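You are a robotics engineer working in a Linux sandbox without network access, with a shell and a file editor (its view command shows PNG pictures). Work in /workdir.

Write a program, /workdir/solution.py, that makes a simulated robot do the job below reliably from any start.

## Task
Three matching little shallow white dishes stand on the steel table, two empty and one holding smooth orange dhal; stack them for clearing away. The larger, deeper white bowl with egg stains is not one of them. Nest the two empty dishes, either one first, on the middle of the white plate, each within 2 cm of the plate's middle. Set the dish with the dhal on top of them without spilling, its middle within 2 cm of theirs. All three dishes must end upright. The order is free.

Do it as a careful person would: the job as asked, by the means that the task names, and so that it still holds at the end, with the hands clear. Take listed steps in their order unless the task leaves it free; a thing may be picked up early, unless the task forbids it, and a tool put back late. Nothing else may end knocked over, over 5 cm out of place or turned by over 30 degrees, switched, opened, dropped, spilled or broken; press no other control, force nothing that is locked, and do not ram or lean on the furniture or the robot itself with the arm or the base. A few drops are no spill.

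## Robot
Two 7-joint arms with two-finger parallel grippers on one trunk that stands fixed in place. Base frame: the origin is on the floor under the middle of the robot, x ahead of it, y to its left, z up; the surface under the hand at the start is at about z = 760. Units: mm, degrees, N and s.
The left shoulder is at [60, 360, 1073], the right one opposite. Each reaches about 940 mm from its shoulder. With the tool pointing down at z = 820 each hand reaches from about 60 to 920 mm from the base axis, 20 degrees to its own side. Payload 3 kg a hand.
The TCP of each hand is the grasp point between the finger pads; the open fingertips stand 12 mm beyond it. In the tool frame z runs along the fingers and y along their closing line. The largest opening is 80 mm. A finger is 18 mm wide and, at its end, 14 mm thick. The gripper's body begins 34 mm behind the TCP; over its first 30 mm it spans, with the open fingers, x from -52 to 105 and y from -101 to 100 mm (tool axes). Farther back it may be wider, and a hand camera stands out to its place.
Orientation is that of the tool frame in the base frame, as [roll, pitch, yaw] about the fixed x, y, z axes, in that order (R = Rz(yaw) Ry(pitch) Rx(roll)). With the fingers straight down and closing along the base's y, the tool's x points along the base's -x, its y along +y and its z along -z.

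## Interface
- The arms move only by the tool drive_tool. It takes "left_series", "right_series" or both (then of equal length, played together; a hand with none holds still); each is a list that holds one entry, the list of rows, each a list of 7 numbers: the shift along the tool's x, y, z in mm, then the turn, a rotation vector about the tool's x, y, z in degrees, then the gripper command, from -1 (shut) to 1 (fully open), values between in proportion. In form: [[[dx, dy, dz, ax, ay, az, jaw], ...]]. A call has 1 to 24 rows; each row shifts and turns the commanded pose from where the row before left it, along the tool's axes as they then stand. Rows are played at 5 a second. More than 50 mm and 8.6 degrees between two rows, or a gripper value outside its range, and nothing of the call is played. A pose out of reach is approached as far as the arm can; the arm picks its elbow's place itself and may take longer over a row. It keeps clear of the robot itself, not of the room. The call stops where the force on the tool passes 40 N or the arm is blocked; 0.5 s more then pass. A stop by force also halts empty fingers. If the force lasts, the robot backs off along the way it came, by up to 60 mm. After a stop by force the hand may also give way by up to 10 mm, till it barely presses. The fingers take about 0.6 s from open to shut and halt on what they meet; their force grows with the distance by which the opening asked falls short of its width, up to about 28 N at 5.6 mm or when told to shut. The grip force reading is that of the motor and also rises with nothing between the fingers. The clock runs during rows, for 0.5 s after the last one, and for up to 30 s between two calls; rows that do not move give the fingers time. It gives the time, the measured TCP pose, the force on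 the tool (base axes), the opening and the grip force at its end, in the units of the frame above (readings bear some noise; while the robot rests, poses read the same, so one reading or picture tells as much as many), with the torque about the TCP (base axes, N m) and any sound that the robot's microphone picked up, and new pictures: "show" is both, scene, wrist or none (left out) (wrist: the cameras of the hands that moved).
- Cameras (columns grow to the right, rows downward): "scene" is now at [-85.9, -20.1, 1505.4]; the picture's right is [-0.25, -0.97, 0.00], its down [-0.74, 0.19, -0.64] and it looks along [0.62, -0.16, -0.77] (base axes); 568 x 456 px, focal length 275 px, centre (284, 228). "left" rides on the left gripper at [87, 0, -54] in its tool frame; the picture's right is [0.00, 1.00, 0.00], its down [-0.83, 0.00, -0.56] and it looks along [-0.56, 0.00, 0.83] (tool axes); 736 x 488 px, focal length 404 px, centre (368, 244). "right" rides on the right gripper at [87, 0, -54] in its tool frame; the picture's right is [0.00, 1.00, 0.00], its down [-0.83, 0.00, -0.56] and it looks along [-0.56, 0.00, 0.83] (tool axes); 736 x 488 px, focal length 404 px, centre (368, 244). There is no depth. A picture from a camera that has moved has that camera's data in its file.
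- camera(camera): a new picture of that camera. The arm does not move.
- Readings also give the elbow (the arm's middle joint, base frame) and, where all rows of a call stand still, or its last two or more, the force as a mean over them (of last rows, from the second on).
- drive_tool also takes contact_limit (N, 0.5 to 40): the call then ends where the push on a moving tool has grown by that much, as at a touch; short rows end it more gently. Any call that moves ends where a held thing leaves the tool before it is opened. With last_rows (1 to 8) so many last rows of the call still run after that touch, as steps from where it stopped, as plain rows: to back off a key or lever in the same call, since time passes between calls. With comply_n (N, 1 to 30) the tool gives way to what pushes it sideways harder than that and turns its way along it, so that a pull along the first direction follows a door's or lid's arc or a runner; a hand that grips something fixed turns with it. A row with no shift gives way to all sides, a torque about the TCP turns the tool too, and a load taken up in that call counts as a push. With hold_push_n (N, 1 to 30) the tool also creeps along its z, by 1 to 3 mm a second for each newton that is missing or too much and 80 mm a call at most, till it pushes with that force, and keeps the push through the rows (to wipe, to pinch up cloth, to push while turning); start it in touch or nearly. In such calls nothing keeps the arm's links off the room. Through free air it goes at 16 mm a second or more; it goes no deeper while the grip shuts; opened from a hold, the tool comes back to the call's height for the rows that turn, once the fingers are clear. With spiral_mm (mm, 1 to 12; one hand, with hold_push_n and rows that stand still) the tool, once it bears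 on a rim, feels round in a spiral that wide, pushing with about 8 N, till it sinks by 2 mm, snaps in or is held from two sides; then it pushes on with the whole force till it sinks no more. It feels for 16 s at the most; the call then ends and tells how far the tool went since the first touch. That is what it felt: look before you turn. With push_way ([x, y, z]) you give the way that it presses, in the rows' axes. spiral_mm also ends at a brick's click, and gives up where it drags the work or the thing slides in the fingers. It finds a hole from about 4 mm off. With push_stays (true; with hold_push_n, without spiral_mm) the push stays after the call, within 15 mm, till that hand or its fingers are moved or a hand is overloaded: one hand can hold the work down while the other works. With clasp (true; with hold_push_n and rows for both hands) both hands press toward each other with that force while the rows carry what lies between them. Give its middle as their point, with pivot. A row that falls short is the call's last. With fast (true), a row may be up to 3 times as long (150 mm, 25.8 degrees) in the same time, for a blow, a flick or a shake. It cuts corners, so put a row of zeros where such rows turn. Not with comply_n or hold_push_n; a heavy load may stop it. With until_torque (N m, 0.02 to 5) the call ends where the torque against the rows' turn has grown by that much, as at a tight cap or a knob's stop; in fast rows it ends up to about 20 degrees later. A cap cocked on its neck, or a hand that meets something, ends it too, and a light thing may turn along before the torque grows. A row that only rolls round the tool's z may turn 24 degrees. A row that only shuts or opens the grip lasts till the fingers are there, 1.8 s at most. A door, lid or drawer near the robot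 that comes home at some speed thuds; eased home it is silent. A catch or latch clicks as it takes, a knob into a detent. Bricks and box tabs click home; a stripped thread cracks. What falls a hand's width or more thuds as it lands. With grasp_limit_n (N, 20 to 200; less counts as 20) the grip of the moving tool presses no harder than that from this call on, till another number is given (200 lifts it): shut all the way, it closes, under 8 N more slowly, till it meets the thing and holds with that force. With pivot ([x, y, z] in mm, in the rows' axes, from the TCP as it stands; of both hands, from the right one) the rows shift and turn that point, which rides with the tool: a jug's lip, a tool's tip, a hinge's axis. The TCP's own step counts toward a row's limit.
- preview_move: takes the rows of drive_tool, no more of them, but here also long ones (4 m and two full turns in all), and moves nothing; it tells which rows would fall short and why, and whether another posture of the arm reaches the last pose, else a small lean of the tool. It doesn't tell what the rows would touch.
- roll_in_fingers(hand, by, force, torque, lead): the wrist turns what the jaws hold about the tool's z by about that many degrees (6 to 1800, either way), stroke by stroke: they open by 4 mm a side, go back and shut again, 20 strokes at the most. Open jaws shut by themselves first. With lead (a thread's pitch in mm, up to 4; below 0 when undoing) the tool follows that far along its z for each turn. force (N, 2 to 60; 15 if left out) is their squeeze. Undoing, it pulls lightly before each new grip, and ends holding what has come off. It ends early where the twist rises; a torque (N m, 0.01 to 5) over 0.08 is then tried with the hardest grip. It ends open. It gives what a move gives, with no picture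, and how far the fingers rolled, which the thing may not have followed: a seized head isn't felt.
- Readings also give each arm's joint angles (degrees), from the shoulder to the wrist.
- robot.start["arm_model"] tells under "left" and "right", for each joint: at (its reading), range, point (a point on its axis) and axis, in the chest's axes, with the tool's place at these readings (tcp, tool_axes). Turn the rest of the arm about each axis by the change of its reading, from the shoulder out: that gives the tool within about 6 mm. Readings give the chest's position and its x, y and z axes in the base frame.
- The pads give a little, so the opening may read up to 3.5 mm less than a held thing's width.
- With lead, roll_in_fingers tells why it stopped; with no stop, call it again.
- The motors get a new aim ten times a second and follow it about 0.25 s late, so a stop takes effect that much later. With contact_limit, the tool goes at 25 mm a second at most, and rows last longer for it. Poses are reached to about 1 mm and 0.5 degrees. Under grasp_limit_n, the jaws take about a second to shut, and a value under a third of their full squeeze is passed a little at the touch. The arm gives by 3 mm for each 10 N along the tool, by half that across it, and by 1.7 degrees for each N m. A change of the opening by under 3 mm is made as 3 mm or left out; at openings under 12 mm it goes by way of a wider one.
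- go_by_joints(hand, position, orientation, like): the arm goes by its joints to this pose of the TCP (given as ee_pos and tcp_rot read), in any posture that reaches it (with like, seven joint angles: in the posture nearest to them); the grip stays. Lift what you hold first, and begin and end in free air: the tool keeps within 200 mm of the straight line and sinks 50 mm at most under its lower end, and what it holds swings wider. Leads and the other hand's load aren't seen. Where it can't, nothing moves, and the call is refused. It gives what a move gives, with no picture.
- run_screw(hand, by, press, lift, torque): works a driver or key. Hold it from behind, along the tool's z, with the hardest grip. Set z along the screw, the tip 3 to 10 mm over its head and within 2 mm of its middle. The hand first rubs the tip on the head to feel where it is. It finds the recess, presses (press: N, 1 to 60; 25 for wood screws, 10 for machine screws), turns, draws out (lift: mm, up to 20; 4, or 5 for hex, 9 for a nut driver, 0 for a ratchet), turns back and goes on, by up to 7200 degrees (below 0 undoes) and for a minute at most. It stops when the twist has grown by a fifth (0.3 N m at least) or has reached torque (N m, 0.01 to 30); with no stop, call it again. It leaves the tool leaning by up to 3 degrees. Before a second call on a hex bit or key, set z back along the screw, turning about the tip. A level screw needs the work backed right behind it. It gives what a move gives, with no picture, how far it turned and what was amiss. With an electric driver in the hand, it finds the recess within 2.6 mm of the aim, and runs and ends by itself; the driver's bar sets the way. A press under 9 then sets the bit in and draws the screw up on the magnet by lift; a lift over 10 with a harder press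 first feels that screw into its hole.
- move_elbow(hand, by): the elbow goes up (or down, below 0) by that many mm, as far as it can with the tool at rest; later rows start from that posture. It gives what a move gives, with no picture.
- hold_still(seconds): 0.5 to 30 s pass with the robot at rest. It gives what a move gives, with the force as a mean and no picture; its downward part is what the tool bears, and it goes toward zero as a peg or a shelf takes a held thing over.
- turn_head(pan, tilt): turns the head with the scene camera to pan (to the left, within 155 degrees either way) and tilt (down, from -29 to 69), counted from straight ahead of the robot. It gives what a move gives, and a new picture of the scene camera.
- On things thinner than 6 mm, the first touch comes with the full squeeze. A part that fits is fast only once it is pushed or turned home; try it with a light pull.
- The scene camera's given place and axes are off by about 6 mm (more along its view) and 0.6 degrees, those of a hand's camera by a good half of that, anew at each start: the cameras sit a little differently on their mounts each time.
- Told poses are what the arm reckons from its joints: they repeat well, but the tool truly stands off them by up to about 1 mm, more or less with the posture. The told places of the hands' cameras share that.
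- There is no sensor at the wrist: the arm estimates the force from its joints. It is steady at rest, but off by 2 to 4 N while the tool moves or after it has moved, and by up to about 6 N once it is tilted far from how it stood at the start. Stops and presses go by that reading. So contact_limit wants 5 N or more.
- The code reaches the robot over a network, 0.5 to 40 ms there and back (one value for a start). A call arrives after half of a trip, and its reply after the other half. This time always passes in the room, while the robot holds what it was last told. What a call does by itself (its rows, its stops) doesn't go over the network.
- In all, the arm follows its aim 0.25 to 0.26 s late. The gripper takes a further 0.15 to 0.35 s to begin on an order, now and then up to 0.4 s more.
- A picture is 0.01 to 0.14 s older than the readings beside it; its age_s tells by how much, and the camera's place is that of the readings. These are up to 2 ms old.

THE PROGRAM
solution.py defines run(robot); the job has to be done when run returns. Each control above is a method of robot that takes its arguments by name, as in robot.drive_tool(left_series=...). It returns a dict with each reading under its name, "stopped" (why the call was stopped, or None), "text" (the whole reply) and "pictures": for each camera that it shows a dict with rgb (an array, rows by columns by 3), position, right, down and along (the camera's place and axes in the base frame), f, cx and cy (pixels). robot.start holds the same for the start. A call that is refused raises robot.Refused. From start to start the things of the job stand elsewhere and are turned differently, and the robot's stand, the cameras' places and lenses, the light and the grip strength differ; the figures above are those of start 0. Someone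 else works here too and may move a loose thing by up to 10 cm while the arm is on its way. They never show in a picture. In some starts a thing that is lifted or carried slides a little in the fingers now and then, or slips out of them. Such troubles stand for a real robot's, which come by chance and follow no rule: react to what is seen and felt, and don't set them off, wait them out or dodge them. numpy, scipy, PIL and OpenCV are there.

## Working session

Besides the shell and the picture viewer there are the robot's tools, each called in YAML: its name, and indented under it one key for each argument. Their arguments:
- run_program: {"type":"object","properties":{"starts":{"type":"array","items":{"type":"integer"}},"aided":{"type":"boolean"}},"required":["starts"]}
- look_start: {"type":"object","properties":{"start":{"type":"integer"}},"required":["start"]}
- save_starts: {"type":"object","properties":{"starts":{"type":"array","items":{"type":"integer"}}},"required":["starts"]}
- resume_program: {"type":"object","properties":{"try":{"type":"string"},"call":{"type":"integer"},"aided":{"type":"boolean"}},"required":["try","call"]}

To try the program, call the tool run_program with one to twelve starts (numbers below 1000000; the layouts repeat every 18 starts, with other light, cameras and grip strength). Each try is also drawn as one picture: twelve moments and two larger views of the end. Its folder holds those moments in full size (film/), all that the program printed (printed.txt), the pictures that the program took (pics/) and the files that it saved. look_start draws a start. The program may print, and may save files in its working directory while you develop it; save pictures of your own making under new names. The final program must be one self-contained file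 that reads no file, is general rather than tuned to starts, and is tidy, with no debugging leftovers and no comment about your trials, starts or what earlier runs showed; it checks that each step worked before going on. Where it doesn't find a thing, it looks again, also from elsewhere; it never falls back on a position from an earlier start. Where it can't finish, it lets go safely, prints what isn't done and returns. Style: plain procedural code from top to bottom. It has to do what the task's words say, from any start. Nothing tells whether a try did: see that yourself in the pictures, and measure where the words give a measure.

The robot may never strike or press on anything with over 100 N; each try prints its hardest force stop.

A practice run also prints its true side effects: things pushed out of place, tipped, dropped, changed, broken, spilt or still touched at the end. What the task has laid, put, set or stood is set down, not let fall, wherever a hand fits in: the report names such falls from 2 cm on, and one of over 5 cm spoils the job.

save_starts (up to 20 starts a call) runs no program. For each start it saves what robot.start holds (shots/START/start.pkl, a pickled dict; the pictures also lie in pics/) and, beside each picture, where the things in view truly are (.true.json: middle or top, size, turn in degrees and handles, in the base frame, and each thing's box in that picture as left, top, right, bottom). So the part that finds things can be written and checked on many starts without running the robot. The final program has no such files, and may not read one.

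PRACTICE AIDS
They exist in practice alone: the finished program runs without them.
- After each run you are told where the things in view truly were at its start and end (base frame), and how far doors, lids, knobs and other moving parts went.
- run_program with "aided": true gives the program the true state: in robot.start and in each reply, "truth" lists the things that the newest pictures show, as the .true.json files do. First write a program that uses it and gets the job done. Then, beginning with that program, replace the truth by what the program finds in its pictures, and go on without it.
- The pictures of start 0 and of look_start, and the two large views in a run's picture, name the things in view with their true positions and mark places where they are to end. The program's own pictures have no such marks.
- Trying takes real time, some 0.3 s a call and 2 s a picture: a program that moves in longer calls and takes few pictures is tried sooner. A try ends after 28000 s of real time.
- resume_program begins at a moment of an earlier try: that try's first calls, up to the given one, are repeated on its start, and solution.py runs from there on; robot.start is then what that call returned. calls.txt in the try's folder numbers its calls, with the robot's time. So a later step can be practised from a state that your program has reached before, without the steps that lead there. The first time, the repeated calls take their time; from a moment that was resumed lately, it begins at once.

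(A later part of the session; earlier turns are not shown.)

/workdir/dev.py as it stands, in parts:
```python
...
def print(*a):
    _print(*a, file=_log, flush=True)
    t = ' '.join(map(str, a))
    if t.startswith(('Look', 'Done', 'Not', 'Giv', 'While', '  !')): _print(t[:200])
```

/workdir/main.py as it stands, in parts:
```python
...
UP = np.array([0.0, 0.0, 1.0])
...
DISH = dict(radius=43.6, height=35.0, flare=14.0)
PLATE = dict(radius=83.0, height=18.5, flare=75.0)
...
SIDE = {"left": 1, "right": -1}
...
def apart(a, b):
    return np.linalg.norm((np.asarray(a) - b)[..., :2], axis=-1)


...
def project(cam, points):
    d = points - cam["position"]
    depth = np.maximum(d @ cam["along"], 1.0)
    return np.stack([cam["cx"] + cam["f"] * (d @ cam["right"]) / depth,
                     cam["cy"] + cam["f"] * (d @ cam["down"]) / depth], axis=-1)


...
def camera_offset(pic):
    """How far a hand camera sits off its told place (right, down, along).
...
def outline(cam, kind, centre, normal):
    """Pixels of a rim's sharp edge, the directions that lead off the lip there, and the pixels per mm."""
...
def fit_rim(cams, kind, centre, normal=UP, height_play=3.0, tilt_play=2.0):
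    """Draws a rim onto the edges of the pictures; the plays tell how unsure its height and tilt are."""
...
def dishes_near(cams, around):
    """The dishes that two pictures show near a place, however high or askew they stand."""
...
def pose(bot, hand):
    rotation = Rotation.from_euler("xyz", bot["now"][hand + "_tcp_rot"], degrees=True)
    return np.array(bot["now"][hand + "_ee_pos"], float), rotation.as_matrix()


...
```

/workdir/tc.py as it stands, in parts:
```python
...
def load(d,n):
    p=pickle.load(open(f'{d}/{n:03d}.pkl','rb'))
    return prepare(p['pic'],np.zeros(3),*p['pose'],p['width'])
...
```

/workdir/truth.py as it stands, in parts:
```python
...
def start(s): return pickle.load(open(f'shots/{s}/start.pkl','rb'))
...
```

```bash
cd /workdir && cut -c1-260 runs/018_start102/log.txt | head -120
```

```text
#0 wide ['P[780.  -4.]1.00', 'P[636. 560.]0.56', 'D[885. 185.]0.95', 'D[588.  95.]0.93', 'D[747.  19.]0.86']
#0 wide ['P[636. 560.]0.56', 'D[885. 185.]0.95', 'D[588.  95.]0.93', 'D[747.  19.]0.86', 'P[778.  -0.]1.00', 'D[ 585. -311.]1.00']
t7.0 #2 close [778.  -0.] P ['[779.5   0.1 775.9]/0 m0.97 s1.00'] D [] cpu2.1
t17.8 #4 close [885. 185.] P ['[779.7  -1.  782.3]/0 m1.00 s0.64'] D ['[883.8 185.  795.6]/0 m0.95 s1.00'] cpu2.2
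plan ({'hand': 'left', 'angle': 180, 'facing': -1, 'lean': 14.0, 'yaw': 255}, 3.8, [16, 16, 30, 30, 22]) [779.5   0.1 801. ] cpu0.1
  #7 hold [881.8 187.6 810. ]/0 depth 14.8 w3.1
  carry 28 2.3s
  #9 hold [849.3 122.  811. ]/0 depth 14.3 w3.1
  carry 45 1.9s
  #11 hold [779.2   0.2 817.8]/0 depth 14.8 w3.1
  seat [780.8   0.1 779.3]/0 m1.00 s0.40 expected [779.5   0.1 801. ]
  set True [ 0.6 -0.3  1.1] F [-0.8, 0.3, 0.8] stopped in row 8 (le
t49.5 #13 close [779.   0.] P ['[779.   -1.8 781.1]/0 m0.96 s1.00'] D ['[780.7  -2.1 801.1]/1 m0.98 s1.00'] cpu2.1
t55.3 #15 close [588.  95.] P ['[779.1  -1.4 781.6]/0 m1.00 s0.71'] D ['[587.2  96.3 794.2]/2 m1.00 s1.00'] cpu2.2
plan ({'hand': 'left', 'angle': 105, 'facing': -1, 'lean': 14.0, 'yaw': 210}, 1.5, [16, 16, 55, 55, 42]) [780.7  -2.1 821. ] cpu0.2
  #18 hold [588.7  98.7 812.3]/1 depth 14.7 w4.5
  carry 28 2.3s
  #20 hold [654.5  62.6 810. ]/1 depth 13.7 w4.5
  !play left [737.7  44.7 851.9] goal [758.9  32.9 837.3] stopped in row 5 (left hand): the held thing left the tool; the commanded pose is now the measured one [26.5, 46.3, -3.2, 84.6, 14.7, 41.0, -135.6] []
Looking again: the dish slipped out of the fingers
t91.9 #23 close [779.  -2.] P ['[780.6  -0.  776. ]/0 m0.97 s0.89'] D ['[660.9  29.6 792.6]/3 m1.00 s0.91', '[781.4   0.1 797.4]/1 m0.99 s1.00'] cpu3.0
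plan ({'hand': 'left', 'angle': 150, 'facing': -1, 'lean': 14.0, 'yaw': 240}, 0.0, [52, 52, 42]) [781.4   0.1 821. ] cpu0.1
  #26 hold [663.4  30.8 849.1]/1 depth 13.9 w3.5
  carry 45 1.8s
  #28 hold [780.8  -1.1 836. ]/0 depth 13.5 w3.5
  seat [782.3  -0.6 801.3]/0 m0.93 s0.44 expected [781.4   0.1 821. ]
  set True [-0.  -0.1  0.2] F [-1.1, -0.9, 1.5] stopped in row 9 (le
t131.9 #30 close [781.  -0.] P ['[780.6  -0.1 776.1]/0 m0.98 s0.90'] D ['[781.8   1.4 815.7]/1 m0.98 s1.00'] cpu2.3
t138.3 #32 close [ 585. -311.] P [] D ['[ 583.4 -310.   791.4]/1 m1.00 s1.00 dhal'] cpu2.1
plan ({'hand': 'right', 'angle': 240, 'facing': -1, 'lean': 14.0, 'yaw': 330}, 3.4, [44, 44, 71, 71, 62]) [781.8   1.4 841. ] cpu0.2
  #35 hold [ 587.  -311.3  839.3]/1 depth 11.4 w4.5
  carry 28 3.3s
  #37 hold [ 707.9 -116.7  837.3]/1 depth 9.2 w4.5
  carry 45 1.9s
  #39 hold [781.9   1.8 857.2]/0 depth 9.3 w4.5
  seat [780.8   1.1 820.1]/0 m0.72 s0.44 expected [781.8   1.4 841. ]
  set True [-0.3  0.  -4.1] F [-2.6, 0.2, 0.3] None
t170.2 #41 close [781.  -0.] P ['[780.5  -0.2 776. ]/0 m0.99 s0.75'] D ['[782.3   3.4 830.5]/2 m0.86 s1.00 dhal'] cpu2.2
plan ({'hand': 'left', 'angle': 150, 'facing': -1, 'lean': 14.0, 'yaw': 240}, 0.0, [63, 63, 16]) [663.8 116.5 795. ] cpu0.1
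Looking again: the dish is no longer where it was
t193.7 #44 close [781.  -0.] P ['[780.7  -0.2 775.9]/0 m0.99 s0.75'] D ['[782.1   3.  831.1]/2 m0.87 s1.00 dhal'] cpu2.4
plan ({'hand': 'left', 'angle': 165, 'facing': -1, 'lean': 14.0, 'yaw': 255}, 0.0, [64, 64, 16]) [664.  116.5 795. ] cpu0.1
Looking again: the dish is no longer where it was
t217.7 #47 close [781.  -0.] P ['[780.5  -0.1 775.8]/0 m0.99 s0.75'] D ['[782.3   3.1 830.6]/3 m0.87 s1.00 dhal'] cpu2.6
plan ({'hand': 'right', 'angle': 225, 'facing': 1, 'lean': 14.0, 'yaw': 135}, 0.0, [63, 63, 16]) [663.8 116.6 795. ] cpu0.1
Looking again: the dish is no longer where it was
t236.7 #51 close [780.  -0.] P ['[780.2  -0.  776.5]/1 m1.00 s0.74'] D ['[781.8   3.3 831.6]/2 m0.76 s1.00 dhal'] cpu2.2
plan ({'hand': 'right', 'angle': 225, 'facing': 1, 'lean': 14.0, 'yaw': 135}, 0.0, [64, 64, 16]) [663.5 116.7 795. ] cpu0.1
Looking again: the dish is no longer where it was
t253.7 #54 close [780.  -0.] P ['[780.6  -0.1 776. ]/0 m1.00 s0.74'] D ['[782.2   3.2 830.8]/3 m0.89 s1.00 dhal'] cpu2.3
plan ({'hand': 'right', 'angle': 210, 'facing': 1, 'lean': 14.0, 'yaw': 120}, 0.0, [63, 63, 16]) [663.9 116.5 795. ] cpu0.1
Looking again: the dish is no longer where it was
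t269.2 #57 close [781.  -0.] P ['[780.5  -0.2 775.9]/0 m0.99 s0.75'] D ['[782.1   3.1 831.1]/2 m0.88 s1.00 dhal'] cpu2.4
plan ({'hand': 'right', 'angle': 225, 'facing': 1, 'lean': 14.0, 'yaw': 135}, 0.0, [64, 64, 16]) [663.8 116.5 795. ] cpu0.1
Looking again: the dish is no longer where it was
t287.7 #61 close [780.  -0.] P ['[780.3  -0.2 776.1]/0 m0.99 s0.75'] D ['[781.8   3.2 831.1]/2 m0.84 s1.00 dhal'] cpu2.6
plan ({'hand': 'left', 'angle': 165, 'facing': -1, 'lean': 14.0, 'yaw': 255}, 0.0, [64, 64, 16]) [663.6 116.4 795. ] cpu0.1
Looking again: the dish is no longer where it was
t311.9 #64 close [780.  -0.] P ['[780.4  -0.2 775.9]/0 m1.00 s0.74'] D ['[781.8   3.1 831. ]/2 m0.88 s1.00 dhal'] cpu2.3
plan ({'hand': 'left', 'angle': 165, 'facing': -1, 'lean': 14.0, 'yaw': 255}, 0.0, [63, 63, 16]) [663.7 116.4 795. ] cpu0.1
Looking again: the dish is no longer where it was
t335.8 #67 close [780.  -0.] P ['[780.4  -0.3 776. ]/0 m0.99 s0.75'] D ['[782.3   3.3 830.6]/2 m0.85 s1.00 dhal'] cpu2.3
plan ({'hand': 'right', 'angle': 225, 'facing': 1, 'lean': 14.0, 'yaw': 135}, 0.0, [63, 63, 16]) [663.8 116.4 795. ] cpu0.1
Looking again: the dish is no longer where it was
t354.4 #71 close [780.  -0.] P ['[780.3  -0.2 775.9]/0 m0.99 s0.75'] D ['[781.7   3.  831.3]/2 m0.87 s1.00 dhal'] cpu2.5
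plan ({'hand': 'left', 'angle': 165, 'facing': -1, 'lean': 14.0, 'yaw': 255}, 0.0, [64, 64, 16]) [663.7 116.4 795. ] cpu0.1
Looking again: the dish is no longer where it was
t378.5 #74 close [780.  -0.] P ['[780.5  -0.3 776. ]/0 m1.00 s0.75'] D ['[781.7   2.9 831.5]/2 m0.84 s1.00 dhal'] cpu2.3
plan ({'hand': 'left', 'angle': 165, 'facing': -1, 'lean': 14.0, 'yaw': 255}, 0.0, [64, 64, 16]) [663.8 116.4 795. ] cpu0.1
Looking again: the dish is no longer where it was
t402.5 #77 close [780.  -0.] P ['[780.6  -0.1 776. ]/0 m0.99 s0.75'] D ['[781.5   3.  831.8]/2 m0.90 s1.00 dhal'] cpu2.3
plan ({'hand': 'right', 'angle': 180, 'facing': 1, 'lean': 14.0, 'yaw': 90}, 0.0, [64, 64, 16]) [663.9 116.6 795. ] cpu0.1
  #80 hold [779.4   6.7 861.7]/2 depth 15.1 w8.8
  !play right [620.4 114.6 825.6] goal [620.3 114.  809.3] stopped in row 7 (right hand): the held thing left the tool; the commanded pose is now the measured one [46.5, 45.9, -6.0, 91.6, -14.2, 30.9, -35.9] []
Looking again: the dish slipped out of the fingers
t428.8 #82 close [781.  -0.] P ['[780.6  -0.1 776. ]/0 m0.98 s0.88'] D ['[780.9   3.8 815.8]/1 m0.97 s1.00'] cpu2.9
t440.4 #84 close [779.   7.] P ['[779.8  -1.9 781.6]/0 m0.97 s0.97'] D ['[780.6   1.5 819.5]/2 m0.97 s1.00'] cpu2.6
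t446.4 #86 close [664. 117.] P ['[780.2  -1.8 782.3]/0 m0.88 s0.89'] D ['[644.9 107.9 794.1]/2 m0.96 s1.00 dhal'] cpu2.3
t451.8 #88 close [645. 108.] P ['[779.7  -1.6 782.5]/0 m0.84 s0.86'] D ['[644.6 107.8 794.4]/2 m0.97 s1.00 dhal'] cpu2.3
plan ({'hand': 'left', 'angle': 135, 'facing': -1, 'lean': 14.0, 'yaw': 240}, 3.2, [16, 16, 71, 71, 62]) [780.9   3.8 841. ] cpu0.1
  #91 hold [646.2 112.1 812.3]/1 depth 16.1 w4.2
  carry 28 1.7s
  #93 hold [669.5  87.6 810.4]/0 depth 15.7 w4.2
  carry 45 2.2s
  #95 hold [781.5   4.1 858. ]/0 depth 15.7 w4.2
  seat [781.4   2.2 820.3]/0 m0.82 s0.42 expected [780.9   3.8 841. ]
  set True [0.4 0.5 0.1] F [-3.5, -0.8, 1.5] stopped in row 8 (le
t489.5 #97 close [781.  -0.] P ['[780.6  -0.3 775.9]/0 m0.99 s0.76'] D ['[778.5   2.  826.4]/25 m0.88 s1.00 dhal'] cpu2.3
plan ({'hand': 'right', 'angle': 210, 'facing': 1, 'lean': 14.0, 'yaw': 120}, 0.0, [59, 59, 16]) [621.2 -43.  795. ] cpu0.1
Looking again: the dish is no longer where it was
t507.6 #100 close [781.  -0.] P ['[780.5  -0.4 775.9]/0 m0.99 s0.77'] D ['[778.6   2.1 825.8]/26 m0.88 s1.00 dhal'] cpu2.6
plan ({'hand': 'right', 'angle': 195, 'facing': 1, 'lean': 14.0, 'yaw': 105}, 0.0, [58, 58, 16]) [621.1 -43.1 795. ] cpu0.1
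Looking again: the dish is no longer where it was
t523.1 #103 close [780.  -0.] P ['[780.3  -0.2 776.1]/0 m0.87 s1.00'] D [] cpu2.5
#104 wide ['P[636. 560.]0.56', 'P[780.  -3.]0.88']
#105 wide ['P[636. 560.]0.56', 'P[780.   1.]0.85', 'P[ 854. -333.]0.56']
#106 wide ['P[636. 560.]0.56', 'P[ 854. -333.]0.56', 'P[780.  -2.]0.82']
#107 wide ['P[636. 560.]0.56', 'P[ 854. -333.]0.56', 'P[780.  -0.]0.84', 'D[785.   7.]0.73']
#108 wide ['P[636. 560.]0.56', 'P[ 854. -333.]0.56', 'P[780.  -0.]0.84', 'D[785.   7.]0.73', 'D[742.  20.]0.91']
#109 wide ['P[636. 560.]0.56', 'P[ 854. -333.]0.56', 'P[780.  -0.]0.84', 'D[785.   7.]0.73', 'D[735. -13.]0.91']
#110 wide ['P[636. 560.]0.56', 'P[ 854. -333.]0.56', 'P[780.  -0.]0.84', 'D[785.   7.]0.73', 'D[735. -13.]0.91']
#111 wide ['P[636. 560.]0.56', 'P[ 854. -333.]0.56', 'P[780.  -0.]0.84', 'D[785.   7.]0.73', 'D[735. -13.]0.91', 'D[ 631. -864.]0.87']
t582.0 #113 close [ 631. -864.] P [] D [] cpu1.8
#114 wide ['P[636. 560.]0.56', 'P[ 854. -333.]0.56', 'P[780.  -0.]0.84', 'D[785.   7.]0.73', 'D[735. -13.]0.91']
#115 wide ['P[636. 560.]0.56', 'P[ 854. -333.]0.56', 'P[780.  -0.]0.84', 'D[785.   7.]0.73', 'D[735. -13.]0.91', 'P[  761. -1023.]0.60', 'D[ 637. -886.]0.73']
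t600.1 #117 close [ 637. -886.] P [] D [] cpu2.0
#118 wide ['P[636. 560.]0.56', 'P[ 854. -333.]0.56', 'P[780.  -0.]0.84', 'D[785.   7.]0.73', 'D[735. -13.]0.91', 'P[  761. -1023.]0.60', 'P[599. 610.]0.58']
#119 wide ['P[636. 560.]0.56', 'P[ 854. -333.]0.56', 'P[780.  -0.]0.84', 'D[785.   7.]0.73', 'D[735. -13.]0.91', 'P[  761. -1023.]0.60', 'P[599. 610.]0.58', 'D[ 614. -861.]0.88']
#120 wide ['P[636. 560.]0.56', 'P[ 854. -333.]0.56', 'P[780.  -0.]0.84', 'D[785.   7.]0.73', 'D[735. -13.]0.91', 'P[  761. -1023.]0.60', 'P[599. 610.]0.58', 'D[ 614. -861.]0.88']
#121 wide ['P[636. 560.]0.56', 'P[ 854. -333.]0.56', 'P[780.  -0.]0.84', 'D[785.   7.]0.73', 'D[735. -13.]0.91', 'P[  761. -1023.]0.60', 'P[599. 610.]0.58', 'D[ 610. -888.]0.90']
Giving up: the next dish was not found
Not done: 0 of the three dishes were seen standing as they should on the plate.
```

View /workdir/runs/018_start102/film.png

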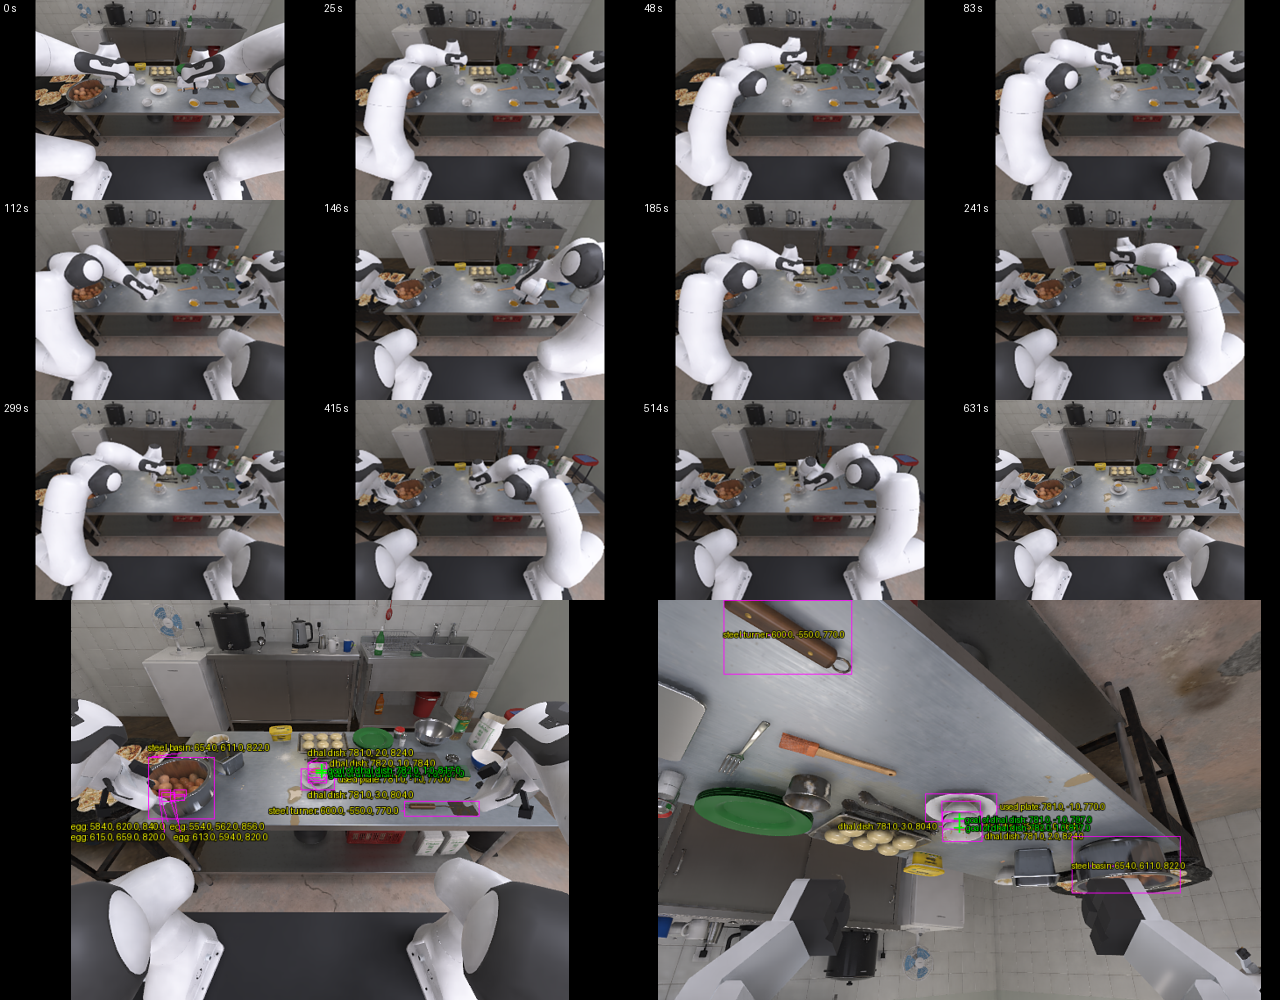

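```bash
cd /workdir && cat tc.py mont.py && cat > ov.py <<'EOF'
import sys, pickle, numpy as np, cv2
from main import *
from tc import load
def draw(cam, rims, kind=DISH, zoom=3, around=None):
    im = cv2.resize(cam['rgb'][..., ::-1].copy(), None, fx=zoom, fy=zoom, interpolation=cv2.INTER_CUBIC)
    for rim, col in zip(rims, [(0,0,255),(0,255,0),(255,0,0),(255,0,255)]):
        p,_,_ = outline(cam, kind, rim['centre'], rim['normal'])
        for q in p[::2]: cv2.circle(im, tuple(np.round((q+.5)*zoom).astype(int)), 1, col, -1)
    c = project(cam, (around if around is not None else rims[0]['centre'])[None])[0]*zoom
    x, y = int(max(c[0]-330,0)), int(max(c[1]-280,0))
    out = np.zeros((600,660,3),np.uint8); part = im[y:y+600, x:x+660]; out[:part.shape[0],:part.shape[1]] = part
    return out
EOF
python3 - <<'EOF'
from ov import *
np.set_printoptions(precision=1, suppress=True)
d='runs/018_start102'
cams=[load(d,40),load(d,41)]
r=dishes_near(cams,np.array([781,0,780.]))
print(r)
t=fit_rim(cams,DISH,np.array([781,2,841.]),UP,15,15); print(t)
for c in cams: print(fit_rim([c],DISH,np.array([781,2,841.]),UP,15,15))
cv2.imwrite('m.png',np.hstack([draw(c,[r[0],t]) for c in cams]))
EOF
```

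```text
import sys,pickle,numpy as np,cv2
from main import *
def load(d,n):
    p=pickle.load(open(f'{d}/{n:03d}.pkl','rb'))
    return prepare(p['pic'],np.zeros(3),*p['pose'],p['width'])
if __name__=='__main__':
  d=sys.argv[1]; ims=[]
  for n in map(int,sys.argv[2:]):
    cam=load(d,n)
    im=cam['rgb'].copy(); im[cam['free']==0]//=2
    px=edge_points(cam,0.035)[0].astype(int)
    im[px[:,1],px[:,0]]=[255,0,0]
    ims.append(im)
  if len(ims)%2: ims.append(ims[0]*0)
  cv2.imwrite('m.png',np.vstack([np.hstack(ims[i:i+2]) for i in range(0,len(ims),2)])[...,::-1])
import sys,pickle
from PIL import Image
d=sys.argv[1]; ns=sys.argv[2:]
im=Image.new('RGB',(736*2,488*((len(ns)+1)//2)))
for i,n in enumerate(ns):
    if n.endswith('.png'): a=Image.open(d+'/'+n)
    else: a=Image.fromarray(pickle.load(open(d+'/%03d.pkl'%int(n),'rb'))['pic']['rgb'])
    im.paste(a,((i%2)*736,(i//2)*488))
im.save('m.png')
[{'centre': array([782.3,   3.4, 830.5]), 'normal': array([-0., -0.,  1.]), 'seen': np.float64(1.0), 'match': np.float64(0.8617760267079236), 'dhal': True}]
{'centre': array([779.7,   1.3, 837.5]), 'normal': array([-0.1,  0.1,  1. ]), 'seen': np.float64(1.0), 'match': np.float64(0.7013149495932838)}
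{'centre': array([783.9,   3.8, 830.6]), 'normal': array([-0.2,  0.1,  1. ]), 'seen': np.float64(1.0), 'match': np.float64(0.8026010197479682)}
{'centre': array([779.1,   2.5, 835.4]), 'normal': array([-0.,  0.,  1.]), 'seen': np.float64(1.0), 'match': np.float64(0.9997627590758139)}
```

View /workdir/m.png

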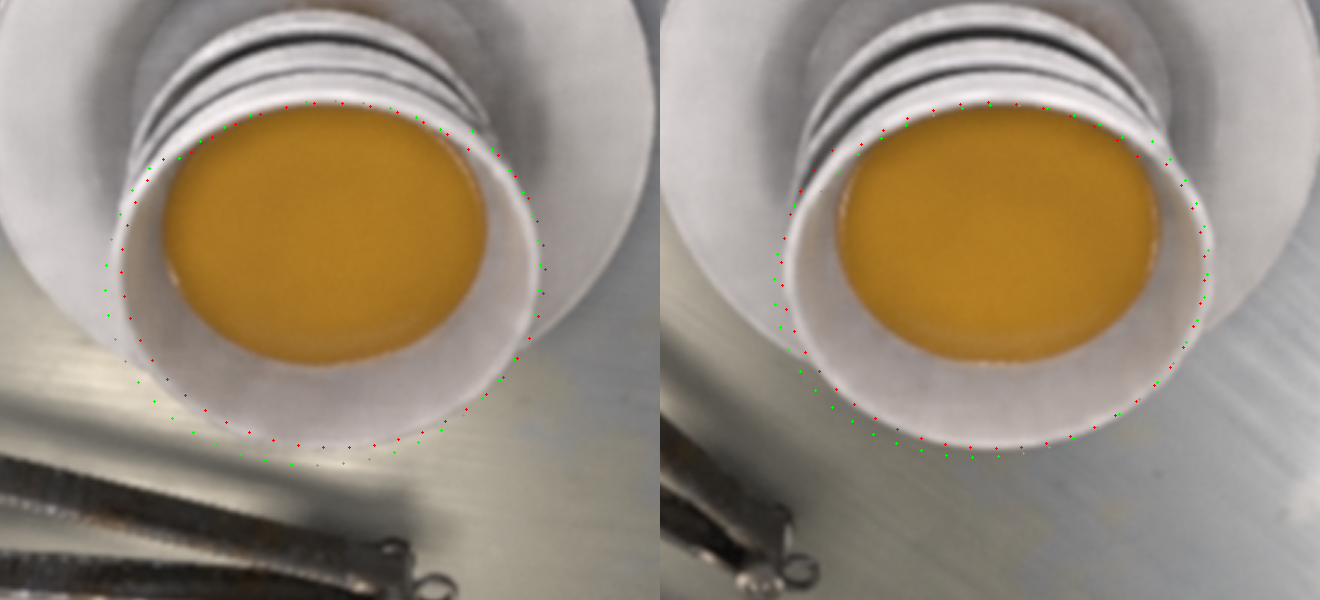

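```bash
cd /workdir && ls runs/018_start102 | grep -v pkl | head; cat > ev1.py <<'EOF'
import glob,re,sys
from ov import *
np.set_printoptions(precision=1, suppress=True, linewidth=170)
def looks(pat):
    for d in sorted(glob.glob('runs/'+pat)):
        try: L=open(d+'/log.txt').read().split('\n')
        except FileNotFoundError: continue
        for l in L:
            m=re.match(r't[\d.]+ #(\d+) close \[(.*?)\] P (\[.*\]) D (\[.*\])',l)
            if m:
                f=lambda s:[(np.array(list(map(float,a.split()))),float(t),float(mm),float(ss),bool(dh)) for a,t,mm,ss,dh in re.findall(r"\[([-\d. ]+)\]/(\d+) m([\d.]+) s([\d.]+)( dhal)?",s)]
                yield d,int(m[1]),np.array(list(map(float,m[2].split()))+[780]),f(m[3]),f(m[4])
if __name__=='__main__':
  for d in sorted(glob.glob('runs/01[2-8]*')):
    out=d[5:]+': '
    for _,n,pt,P,D in list(looks(d[5:]))[:9]:
        h=pickle.load(open(f'{d}/{n:03d}.pkl','rb'))['hand'][0]
        out+=h+'['
        for c,t,m,s,dh in P:
            if apart(c,pt)<50: out+=f'P{c[2]-778.5:+.0f}'
        for c,t,m,s,dh in D:
            zs=np.array([795]) if not P or apart(P[0][0],c)>60 else np.array([801,821,841])
            e=c[2]-zs; out+=f'D{e[np.abs(e).argmin()]:+.0f}'+(f'/{m:.2f}' if m<.92 else '')
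        out+='] '
    print(out)
EOF
python3 ev1.py
```

```text
calls.txt
film
film.png
log.txt
pics
printed.txt
solution.py
012_start0: 
012_start8: 
012_start9: 
013_start1: r[P+3] l[D-2] r[P+2D+0] l[D-2] r[P+3D+1] r[D+1] r[P+3D+2] 
013_start10: r[P+3] l[D-2] r[P+4] l[D-4/0.88] l[D-3/0.90] r[P+4D+0] r[D+0] r[P+4D-2] r[D+1] 
013_start2: r[P+4] l[D+0] r[P+4D+1] l[D+1] r[P+4D+1] r[D+0] r[P+4D+0] 
013_start3: r[P+4] l[D-0] r[P+3D+0] r[D+0] r[P+4D-2] r[D+1] r[P+3D-2] 
013_start4: r[P+4] l[D-5] r[P+4D+0/0.76] l[D-3] r[P+3D-0] r[D+0] r[P+4D+0/0.90] 
013_start5: r[P+3] l[D+1] r[P+3] l[D+2] l[D+1] r[P+2D-0] r[] l[D-1] r[P+3D+0] 
013_start6: r[P+3] l[D-1] r[P+3D+0] r[] r[D+1] r[P+3D-1] r[D+2] r[P+4D-3/0.91] 
013_start7: r[P+2] l[D-2] r[P+2D+0] l[D-1] r[P+2D+1] l[D-1] l[D-2] r[P+2D-0] r[D+0] 
014_start11: r[P+4] l[D-2] r[P+4D+2] r[D+2] r[P+4D+2] r[D+2] r[P+4D+1] r[D+2] r[P+4D+0] 
014_start12: r[P+2] l[D-0] r[P+2D-1] l[D-2] r[P+2D-1] r[D+0] r[P+3D-4] 
014_start13: r[P+3] l[D-0] r[P+3D+1] r[D+0] r[P+3D+1] r[D+1] r[D+0] r[P+3D+1] r[D+2] 
014_start14: r[P+4] l[D-3] r[P+4] l[D-0] l[D-2] r[P+4] l[D-2] r[P+4D+0] l[D-4] 
014_start15: r[P+3] l[D-2] r[P+3] l[D-0] l[D-2] r[P+3D+0] r[] l[D+0] r[P+2D-0] 
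014_start16: r[P+3] l[D+0] r[P+4] l[D+1] r[P+3D+0] l[D+0] r[P+4D-2] r[D-0] r[P+3D-2] 
014_start17: r[P+3] l[D-4/0.91] r[P+2] l[D-3/0.91] r[P+3D+0] r[D+3] r[P+3D-1] r[D+1] r[P+4D-0] 
015_start11: r[P+4] l[D-2] r[P+4D+2] r[D+2] r[P+4D+1] r[D+2] r[P+4D+0] 
015_start14: r[P+4] l[D-2] r[P+3D+0] l[D-4] r[P+4D-1] r[D-0] r[P+4D-2] 
016_start19: r[P+3] l[D-2] r[P+3D+7] r[P+3D+0] l[D-2] r[P+3D-0D+8] r[P+3D-1] r[D+1] r[P+3D+0] 
016_start20: r[P+4] l[D-0] r[P+4D+3] r[P+4D+1] l[] r[] r[] l[D-0] r[P+3D+2D+1] 
016_start21: r[P+3] l[D-2] r[P+3D+19] r[P+3] l[D-2D-6] r[P+3D+0] r[D+0] r[P+4D+20D+1] r[P+3D+1] 
016_start27: r[P+4] l[D-2] r[P+4D+3] l[D-1/0.91] r[P+4D+2] l[D+1] r[P+5D-2] r[P+4D+2] l[D-0] 
016_start30: r[P+3] l[D-3] r[P+2D+3] r[P+4D+3] l[D-3] r[P+3D+1] r[] r[] 
016_start34: r[P+3] l[D-0] r[P+4] l[D-2] r[P+3D+0] l[D-0] r[P+3D-1] r[D-1] r[P+4D-0/0.83] 
017_start25: 
017_start38: r[] l[] 
017_start46: r[] l[] 
017_start50: r[] l[] 
018_start100: r[P+4] l[D-1] r[P+4D+0] l[D-2] r[P+4D+1] l[D-2] r[P+4D+1] r[D+2] r[P+4D-1] 
018_start101: r[P+4] l[D-2] r[P+4D+1] l[D-2] r[P+3D-1] r[D+0] r[P+4D-0] r[D+1] r[P+3D-1] 
018_start102: r[P-3] l[D+1] l[P+3D+0] l[D-1] r[P-2D-2D-4] r[P-2D-5] r[D-4] r[P-2D+10/0.86] r[P-3D-10/0.87] 
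018_start103: r[P+2] l[D-1] r[P+2] l[D-2] r[P+3D+0] r[D-1] r[P+2D-3] r[D+1] r[P+2D-4/0.91] 
018_start104: r[P+5] l[D-1] r[P+5D+3] l[D+2] r[P+5D-1] r[D+3] r[P+4D-2] 
018_start105: l[P+2] l[D+1] r[P+1D-2] l[D-1] l[P+2D-4] r[D+2] r[P+3D-1] 
018_start106: r[P+3] l[D+0] r[P+2D-1] l[D-1] r[P+3D-0] r[D-1] r[P+3D-1] 
018_start107: r[P+4] l[D-0] r[P+4D+1] r[D+3] r[P+4D-0] r[D+3] r[P+4D-1/0.88] 
018_start108: l[P+3] l[D-0] r[P+2D+0] l[D+1] l[P+2D-3/0.91] r[D-0] r[P+2D-1] 
018_start109: r[P+3] l[D-1] r[P+3D+1] l[D-1] r[P+3D-0] r[D+2] r[P+3D+1] 
018_start110: r[P+4] l[D-2] r[P+4D+1] l[] l[] l[D-1] r[P+4D+1] r[D+1] r[P+4D-3] 
018_start111: r[P+3] l[D+0] r[P+3D+0] r[D+2] r[P+3D+1] r[D+2D+1] r[P+3D+1] r[D+1] r[P+3D-4] 
```

```bash
cd /workdir && ls runs/018_start102/pics | head -5; python3 - <<'EOF'
import json,glob,numpy as np,cv2
from main import *
np.set_printoptions(precision=1, suppress=True, linewidth=170)
def pic(d,h):
    j=json.load(open(f'{d}/pics/000_{h}.json')); j['rgb']=cv2.imread(f'{d}/pics/000_{h}.png')[...,::-1].copy(); return j
print(json.load(open('runs/018_start102/pics/000_right.json')))
EOF
```

```text
000_left.json
000_left.png
000_right.json
000_right.png
000_scene.json
{'position': [438.4, -225.2, 1040.7], 'right': [-0.0007, 1.0, -0.0014], 'down': [0.8274, 0.0014, 0.5615], 'along': [0.5615, -0.0008, -0.8274], 'f': 404.2, 'cx': 368.0, 'cy': 244.0, 'age_s': 0.032}
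```

```bash
cd /workdir && cat > cal.py <<'EOF'
import json,glob,numpy as np,cv2
from main import *
np.set_printoptions(precision=1, suppress=True, linewidth=170)
def pic(d,h):
    j=json.load(open(f'{d}/pics/000_{h}.json')); j['rgb']=cv2.imread(f'{d}/pics/000_{h}.png')[...,::-1].copy(); return j
def corners(p,off):
    depth=83.4-off[2]
    return [np.array([p['cx'],p['cy']])+p['f']/depth*np.array([s*50.5-off[0],38-off[1]]) for s in (-1,1)]
if __name__=='__main__':
  for d in sorted(glob.glob('runs/018*')):
    print(d,*[(camera_offset(pic(d,h)),pic(d,h)['f']) for h in ('left','right')])
  ims=[]
  for d,h in (('runs/018_start102','right'),('runs/018_start102','left')):
    p=pic(d,h); im=cv2.resize(p['rgb'][...,::-1],None,fx=1,fy=1)
    for c in corners(p,camera_offset(p)): cv2.circle(im,tuple(np.round(c).astype(int)),3,(0,0,255),1)
    ims.append(im)
  cv2.imwrite('m.png',np.hstack(ims))
EOF
python3 cal.py
```

```text
runs/018_start100 (array([ 4. , -2.1,  1.7]), 404.2) (array([ 1.4,  1.1, -0.9]), 404.2)
runs/018_start101 (array([ 2.5,  0.9, -5.3]), 404.2) (array([ 2.2,  2.5, -2.3]), 404.2)
runs/018_start102 (array([-4.4,  1.1, -0.2]), 404.2) (array([-1.9,  4.4, -9.3]), 404.2)
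runs/018_start103 (array([-2.2,  2.4,  2. ]), 404.2) (array([ 3. ,  1.9, -5.6]), 404.2)
runs/018_start104 (array([0.3, 0.6, 3.4]), 404.2) (array([ 4.5, -3.5,  0. ]), 404.2)
runs/018_start105 (array([ 0.3, -0. , -4.1]), 404.2) (array([ 0.2, -1.5,  0.3]), 404.2)
runs/018_start106 (array([ 2.7, -1.8, -2.1]), 404.2) (array([-0.,  1.,  0.]), 404.2)
runs/018_start107 (array([ 2.3,  3.6, -2.8]), 404.2) (array([ 2.6,  1.2, -0.2]), 404.2)
runs/018_start108 (array([0.1, 0.7, 1.2]), 404.2) (array([-1.8,  0.1, -0.9]), 404.2)
runs/018_start109 (array([ 2.3,  3.9, -3.4]), 404.2) (array([ 1.4, -4. ,  0. ]), 404.2)
runs/018_start110 (array([ 4.1,  1.2, -1.9]), 404.2) (array([ 2.4,  0.4, -8. ]), 404.2)
runs/018_start111 (array([-2.1, -0. ,  6. ]), 404.2) (array([-4.6, -0.6, -3.7]), 404.2)
```

View /workdir/m.png

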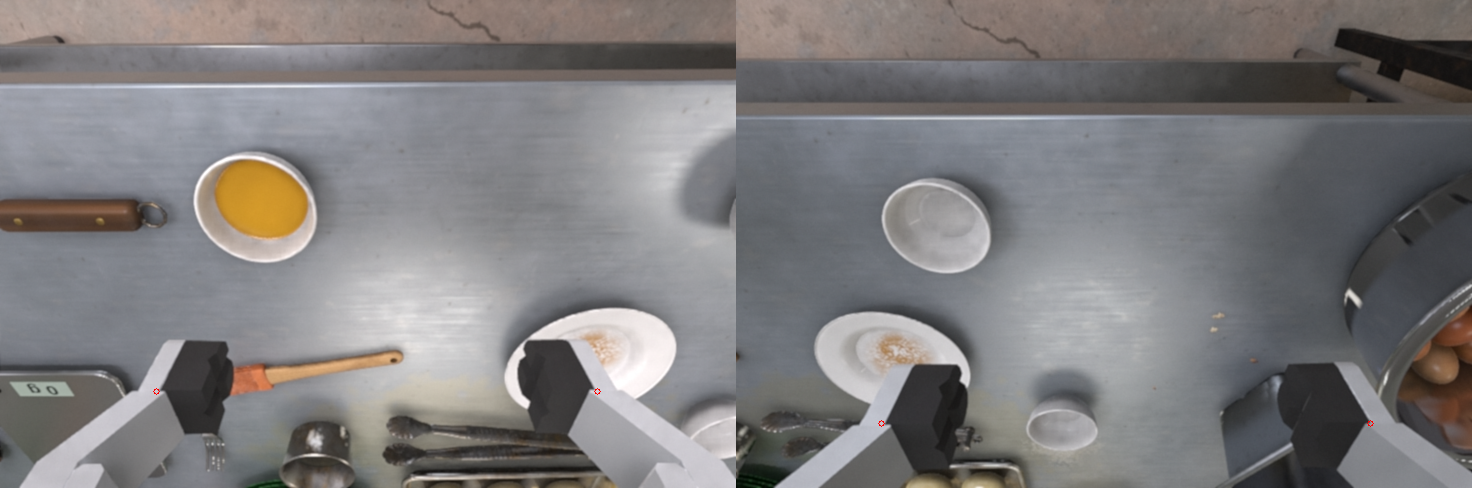

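```bash
cd /workdir && cat > ev2.py <<'EOF'
from ov import *
np.set_printoptions(precision=1, suppress=True, linewidth=170)
def res(d,n,kind,true):
    cam=load(d,n); true=np.array(true,float)
    best=None
    for dx,dy in product((-4,0,4),repeat=2):
        r=fit_rim([cam],kind,true+[dx,dy,0],UP,10,0.1)
        if best is None or r['match']>best['match']: best=r
    a,b=best['centre']-cam['position'],true-cam['position']
    print(n,pickle.load(open(f'{d}/{n:03d}.pkl','rb'))['hand'],'px',project(cam,best['centre'][None])[0]-project(cam,true[None])[0],'at',project(cam,true[None])[0].round(),'range',f"{np.linalg.norm(b):.0f} {np.linalg.norm(a)-np.linalg.norm(b):+.1f}",f"m{best['match']:.2f}")
d='runs/018_start102'
for n in (1,2,12,13): res(d,n,PLATE,[780,0,781.5])
for n in (31,32): res(d,n,DISH,[584,-310,795])
for n in (14,15): res(d,n,DISH,[587,98,795])
for n in (40,41): res(d,n,DISH,[781,2,841])
d='runs/018_start110'
for n in (1,2): res(d,n,PLATE,[599,-12,781.5])
d='runs/018_start109'
for n in (1,2): res(d,n,PLATE,[762,-96,781.5])
EOF
python3 ev2.py
```

```text
1 right px [ 0.  -3.8] at [370. 237.] range 300 +4.3 m0.96
2 right px [ 1.  -3.8] at [368. 238.] range 300 +4.6 m1.00
12 left px [-2.4 -0. ] at [375. 239.] range 295 -0.4 m1.00
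13 left px [-3.3 -0.7] at [375. 239.] range 295 -0.2 m0.94
31 right px [-0.9 -3.3] at [371. 243.] range 278 +5.1 m1.00
32 right px [ 0.9 -2.8] at [372. 243.] range 278 +5.2 m1.00
14 left px [-1.9  1.3] at [376. 243.] range 273 -0.0 m1.00
15 left px [-2.8  0.5] at [378. 245.] range 273 -0.6 m1.00
40 right px [-0.7 -7.1] at [373. 284.] range 250 +4.9 m0.79
41 right px [ 2.4 -6.5] at [372. 285.] range 251 +3.8 m1.00
1 right px [-2.8 -2. ] at [370. 243.] range 296 -2.2 m1.00
2 right px [-1.3 -2.8] at [367. 245.] range 296 -2.5 m1.00
1 right px [ 1.4 -2.1] at [363. 247.] range 288 -1.5 m0.97
2 right px [ 1.7 -0.5] at [362. 247.] range 287 -1.2 m1.00
```

```bash
cd /workdir && python3 - <<'EOF'
from cal import *
ims=[]
for d,h in (('runs/018_start102','right'),('runs/018_start110','right'),('runs/018_start102','left')):
    p=pic(d,h); row=[]
    big=cv2.resize(p['rgb'][...,::-1],None,fx=4,fy=4,interpolation=cv2.INTER_CUBIC)
    big=(255*(big/255.)**0.7).astype(np.uint8)
    for c in corners(p,camera_offset(p)):
        q=np.round((c+.5)*4).astype(int); cv2.circle(big,tuple(q.tolist()),4,(0,0,255),1)
        b=np.pad(big,((0,300),(0,0),(0,0)))
        row.append(b[q[1]-260:q[1]+240,q[0]-330:q[0]+330])
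    ims.append(np.hstack(row))
cv2.imwrite('m.png',np.vstack(ims))
EOF
```

```text
(no output)
```

View /workdir/m.png

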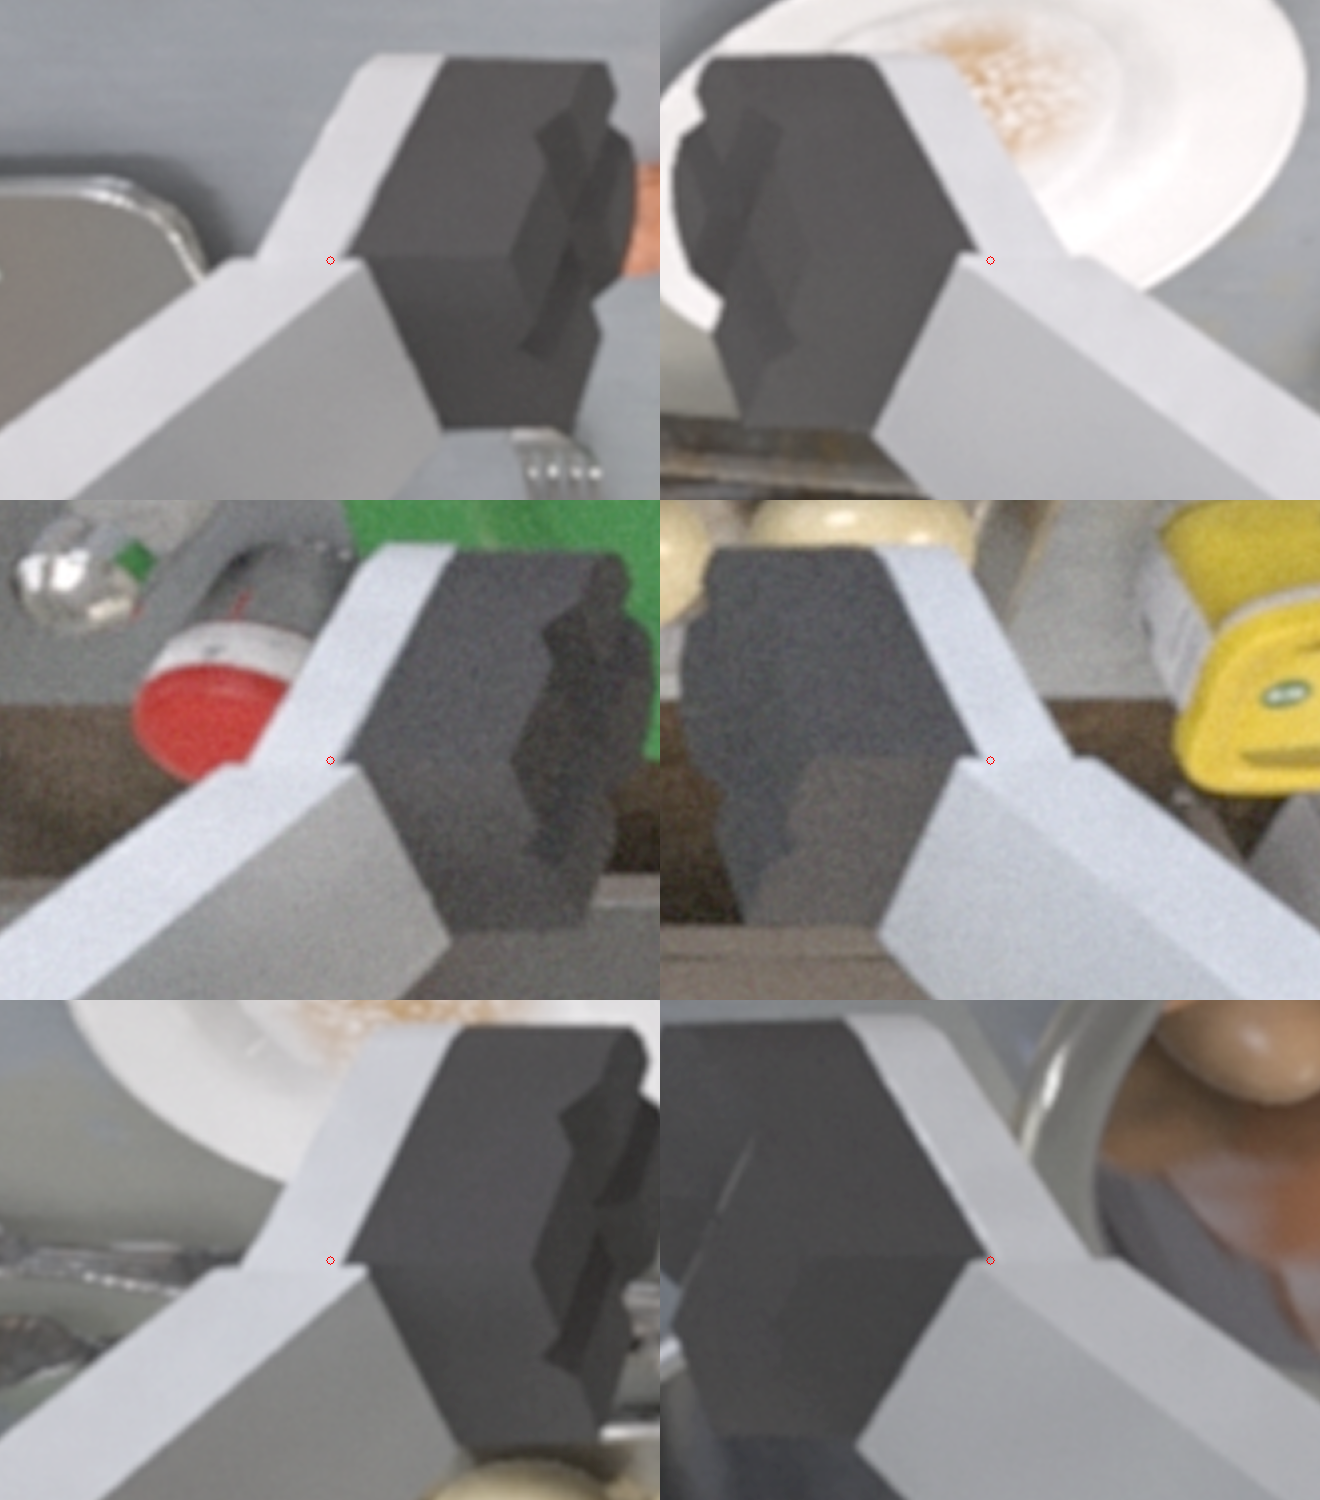

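```bash
cd /workdir && python3 - <<'EOF'
from cal import *
import pickle
np.set_printoptions(precision=2, suppress=True, linewidth=170)
for s in range(54):
    st=pickle.load(open(f'shots/{s}/start.pkl','rb')); o=f'{s}: '
    odd=False
    for h in SIDE:
        p=st['pictures'][h]; pl,ax=pose(dict(now=st),h)
        t=ax.T@(np.array(p['position'])-pl); a=ax.T@np.array(p['along'])
        o+=f"{t} {a} f{p['f']} w{st[h+'_width']} | "
    if s<6: print(o)
for d in sorted(glob.glob('runs/018*')):
    o=d+' '
    for h in SIDE:
        for n in range(1,9):
            p=pickle.load(open(f'{d}/{n:03d}.pkl','rb'))
            if p['hand']==h: break
        off=camera_offset(pic(d,h)); c=p['pic']; pl,ax=p['pose']
        t=ax.T@(c['position']-off@np.array([c['right'],c['down'],c['along']])-pl)
        o+=f"{t} {ax.T@c['along']} w{p['width']}| "
    print(o)
EOF
```

```text
0: [ 87.1   0.5 -52.8] [-0.56  0.    0.83] f404.2 w80.0 | [ 85.9  -1.1 -53.8] [-0.56  0.    0.83] f404.2 w80.0 | 
1: [ 86.     0.05 -53.1 ] [-0.56  0.    0.83] f404.2 w80.1 | [ 87.6   0.2 -54.1] [-0.56  0.    0.83] f404.2 w80.1 | 
2: [ 86.4  -0.4 -53.1] [-0.56 -0.    0.83] f404.2 w80.1 | [ 87.1   0.9 -53.8] [-0.56 -0.    0.83] f404.2 w80.1 | 
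3: [ 86.5   0.3 -52.9] [-0.56 -0.    0.83] f404.2 w80.1 | [ 87.3  -0.5 -53.8] [-0.56 -0.    0.83] f404.2 w80.1 | 
4: [ 88.3  -0.1 -51.6] [-0.56 -0.    0.83] f404.2 w79.9 | [ 87.2   0.7 -53.5] [-0.56  0.    0.83] f404.2 w79.9 | 
5: [ 86.8   -0.35 -52.9 ] [-0.56  0.    0.83] f404.2 w80.0 | [ 85.8   0.5 -53.8] [-0.56  0.    0.83] f404.2 w80.0 | 
runs/018_start100 [ 85.48  -0.29 -52.75] [-0.56  0.    0.83] w80.1| [ 85.69   1.27 -53.66] [-0.56 -0.    0.83] w80.1| 
runs/018_start101 [ 86.23   0.25 -53.12] [-0.56  0.    0.83] w79.9| [ 87.52   0.33 -53.82] [-0.56  0.    0.83] w79.9| 
runs/018_start102 [ 86.42   0.08 -53.04] [-0.56 -0.    0.83] w80.1| [ 85.02   0.39 -48.48] [-0.56 -0.    0.83] w80.1| 
runs/018_start103 [ 87.41  -0.26 -53.16] [-0.56  0.    0.83] w80.0| [ 86.27  -1.16 -53.82] [-0.56 -0.    0.83] w80.0| 
runs/018_start104 [ 86.17  -0.19 -52.96] [-0.56  0.    0.83] w79.9| [ 85.9    0.62 -53.7 ] [-0.56  0.    0.83] w79.9| 
runs/018_start105 [ 86.2   -0.33 -52.92] [-0.56 -0.    0.83] w80.0| [ 86.79   0.73 -53.44] [-0.56 -0.    0.83] w21.6| 
runs/018_start106 [ 86.8    0.31 -52.96] [-0.56 -0.    0.83] w80.0| [ 86.86  -1.15 -54.03] [-0.56 -0.    0.83] w80.0| 
runs/018_start107 [ 86.01   0.19 -53.1 ] [-0.56 -0.    0.83] w80.1| [ 87.82   0.18 -53.84] [-0.56 -0.    0.83] w80.1| 
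runs/018_start108 [ 86.27  -0.03 -52.91] [-0.56 -0.    0.83] w79.9| [ 85.78   0.73 -53.34] [-0.56 -0.    0.83] w79.9| 
runs/018_start109 [ 85.53   0.07 -52.87] [-0.56  0.    0.83] w80.0| [ 87.91   0.74 -53.57] [-0.56  0.    0.83] w80.0| 
runs/018_start110 [ 86.58   0.32 -52.76] [-0.56  0.    0.83] w79.9| [ 87.57  -0.86 -53.81] [-0.56  0.    0.83] w79.9| 
runs/018_start111 [ 86.28  -0.23 -53.11] [-0.56 -0.    0.83] w79.9| [ 86.12   1.12 -53.7 ] [-0.56 -0.    0.83] w79.9| 
```

save_starts:
  starts: [102,120,138,30,48]

```text
shots/102: start.pkl, pics/000_scene.true.json, pics/000_right.true.json, pics/000_left.true.json
shots/120: start.pkl, pics/000_scene.true.json, pics/000_right.true.json, pics/000_left.true.json
shots/138: start.pkl, pics/000_scene.true.json, pics/000_right.true.json, pics/000_left.true.json
shots/30: start.pkl, pics/000_scene.true.json, pics/000_right.true.json, pics/000_left.true.json
shots/48: start.pkl, pics/000_scene.true.json, pics/000_right.true.json, pics/000_left.true.json
```

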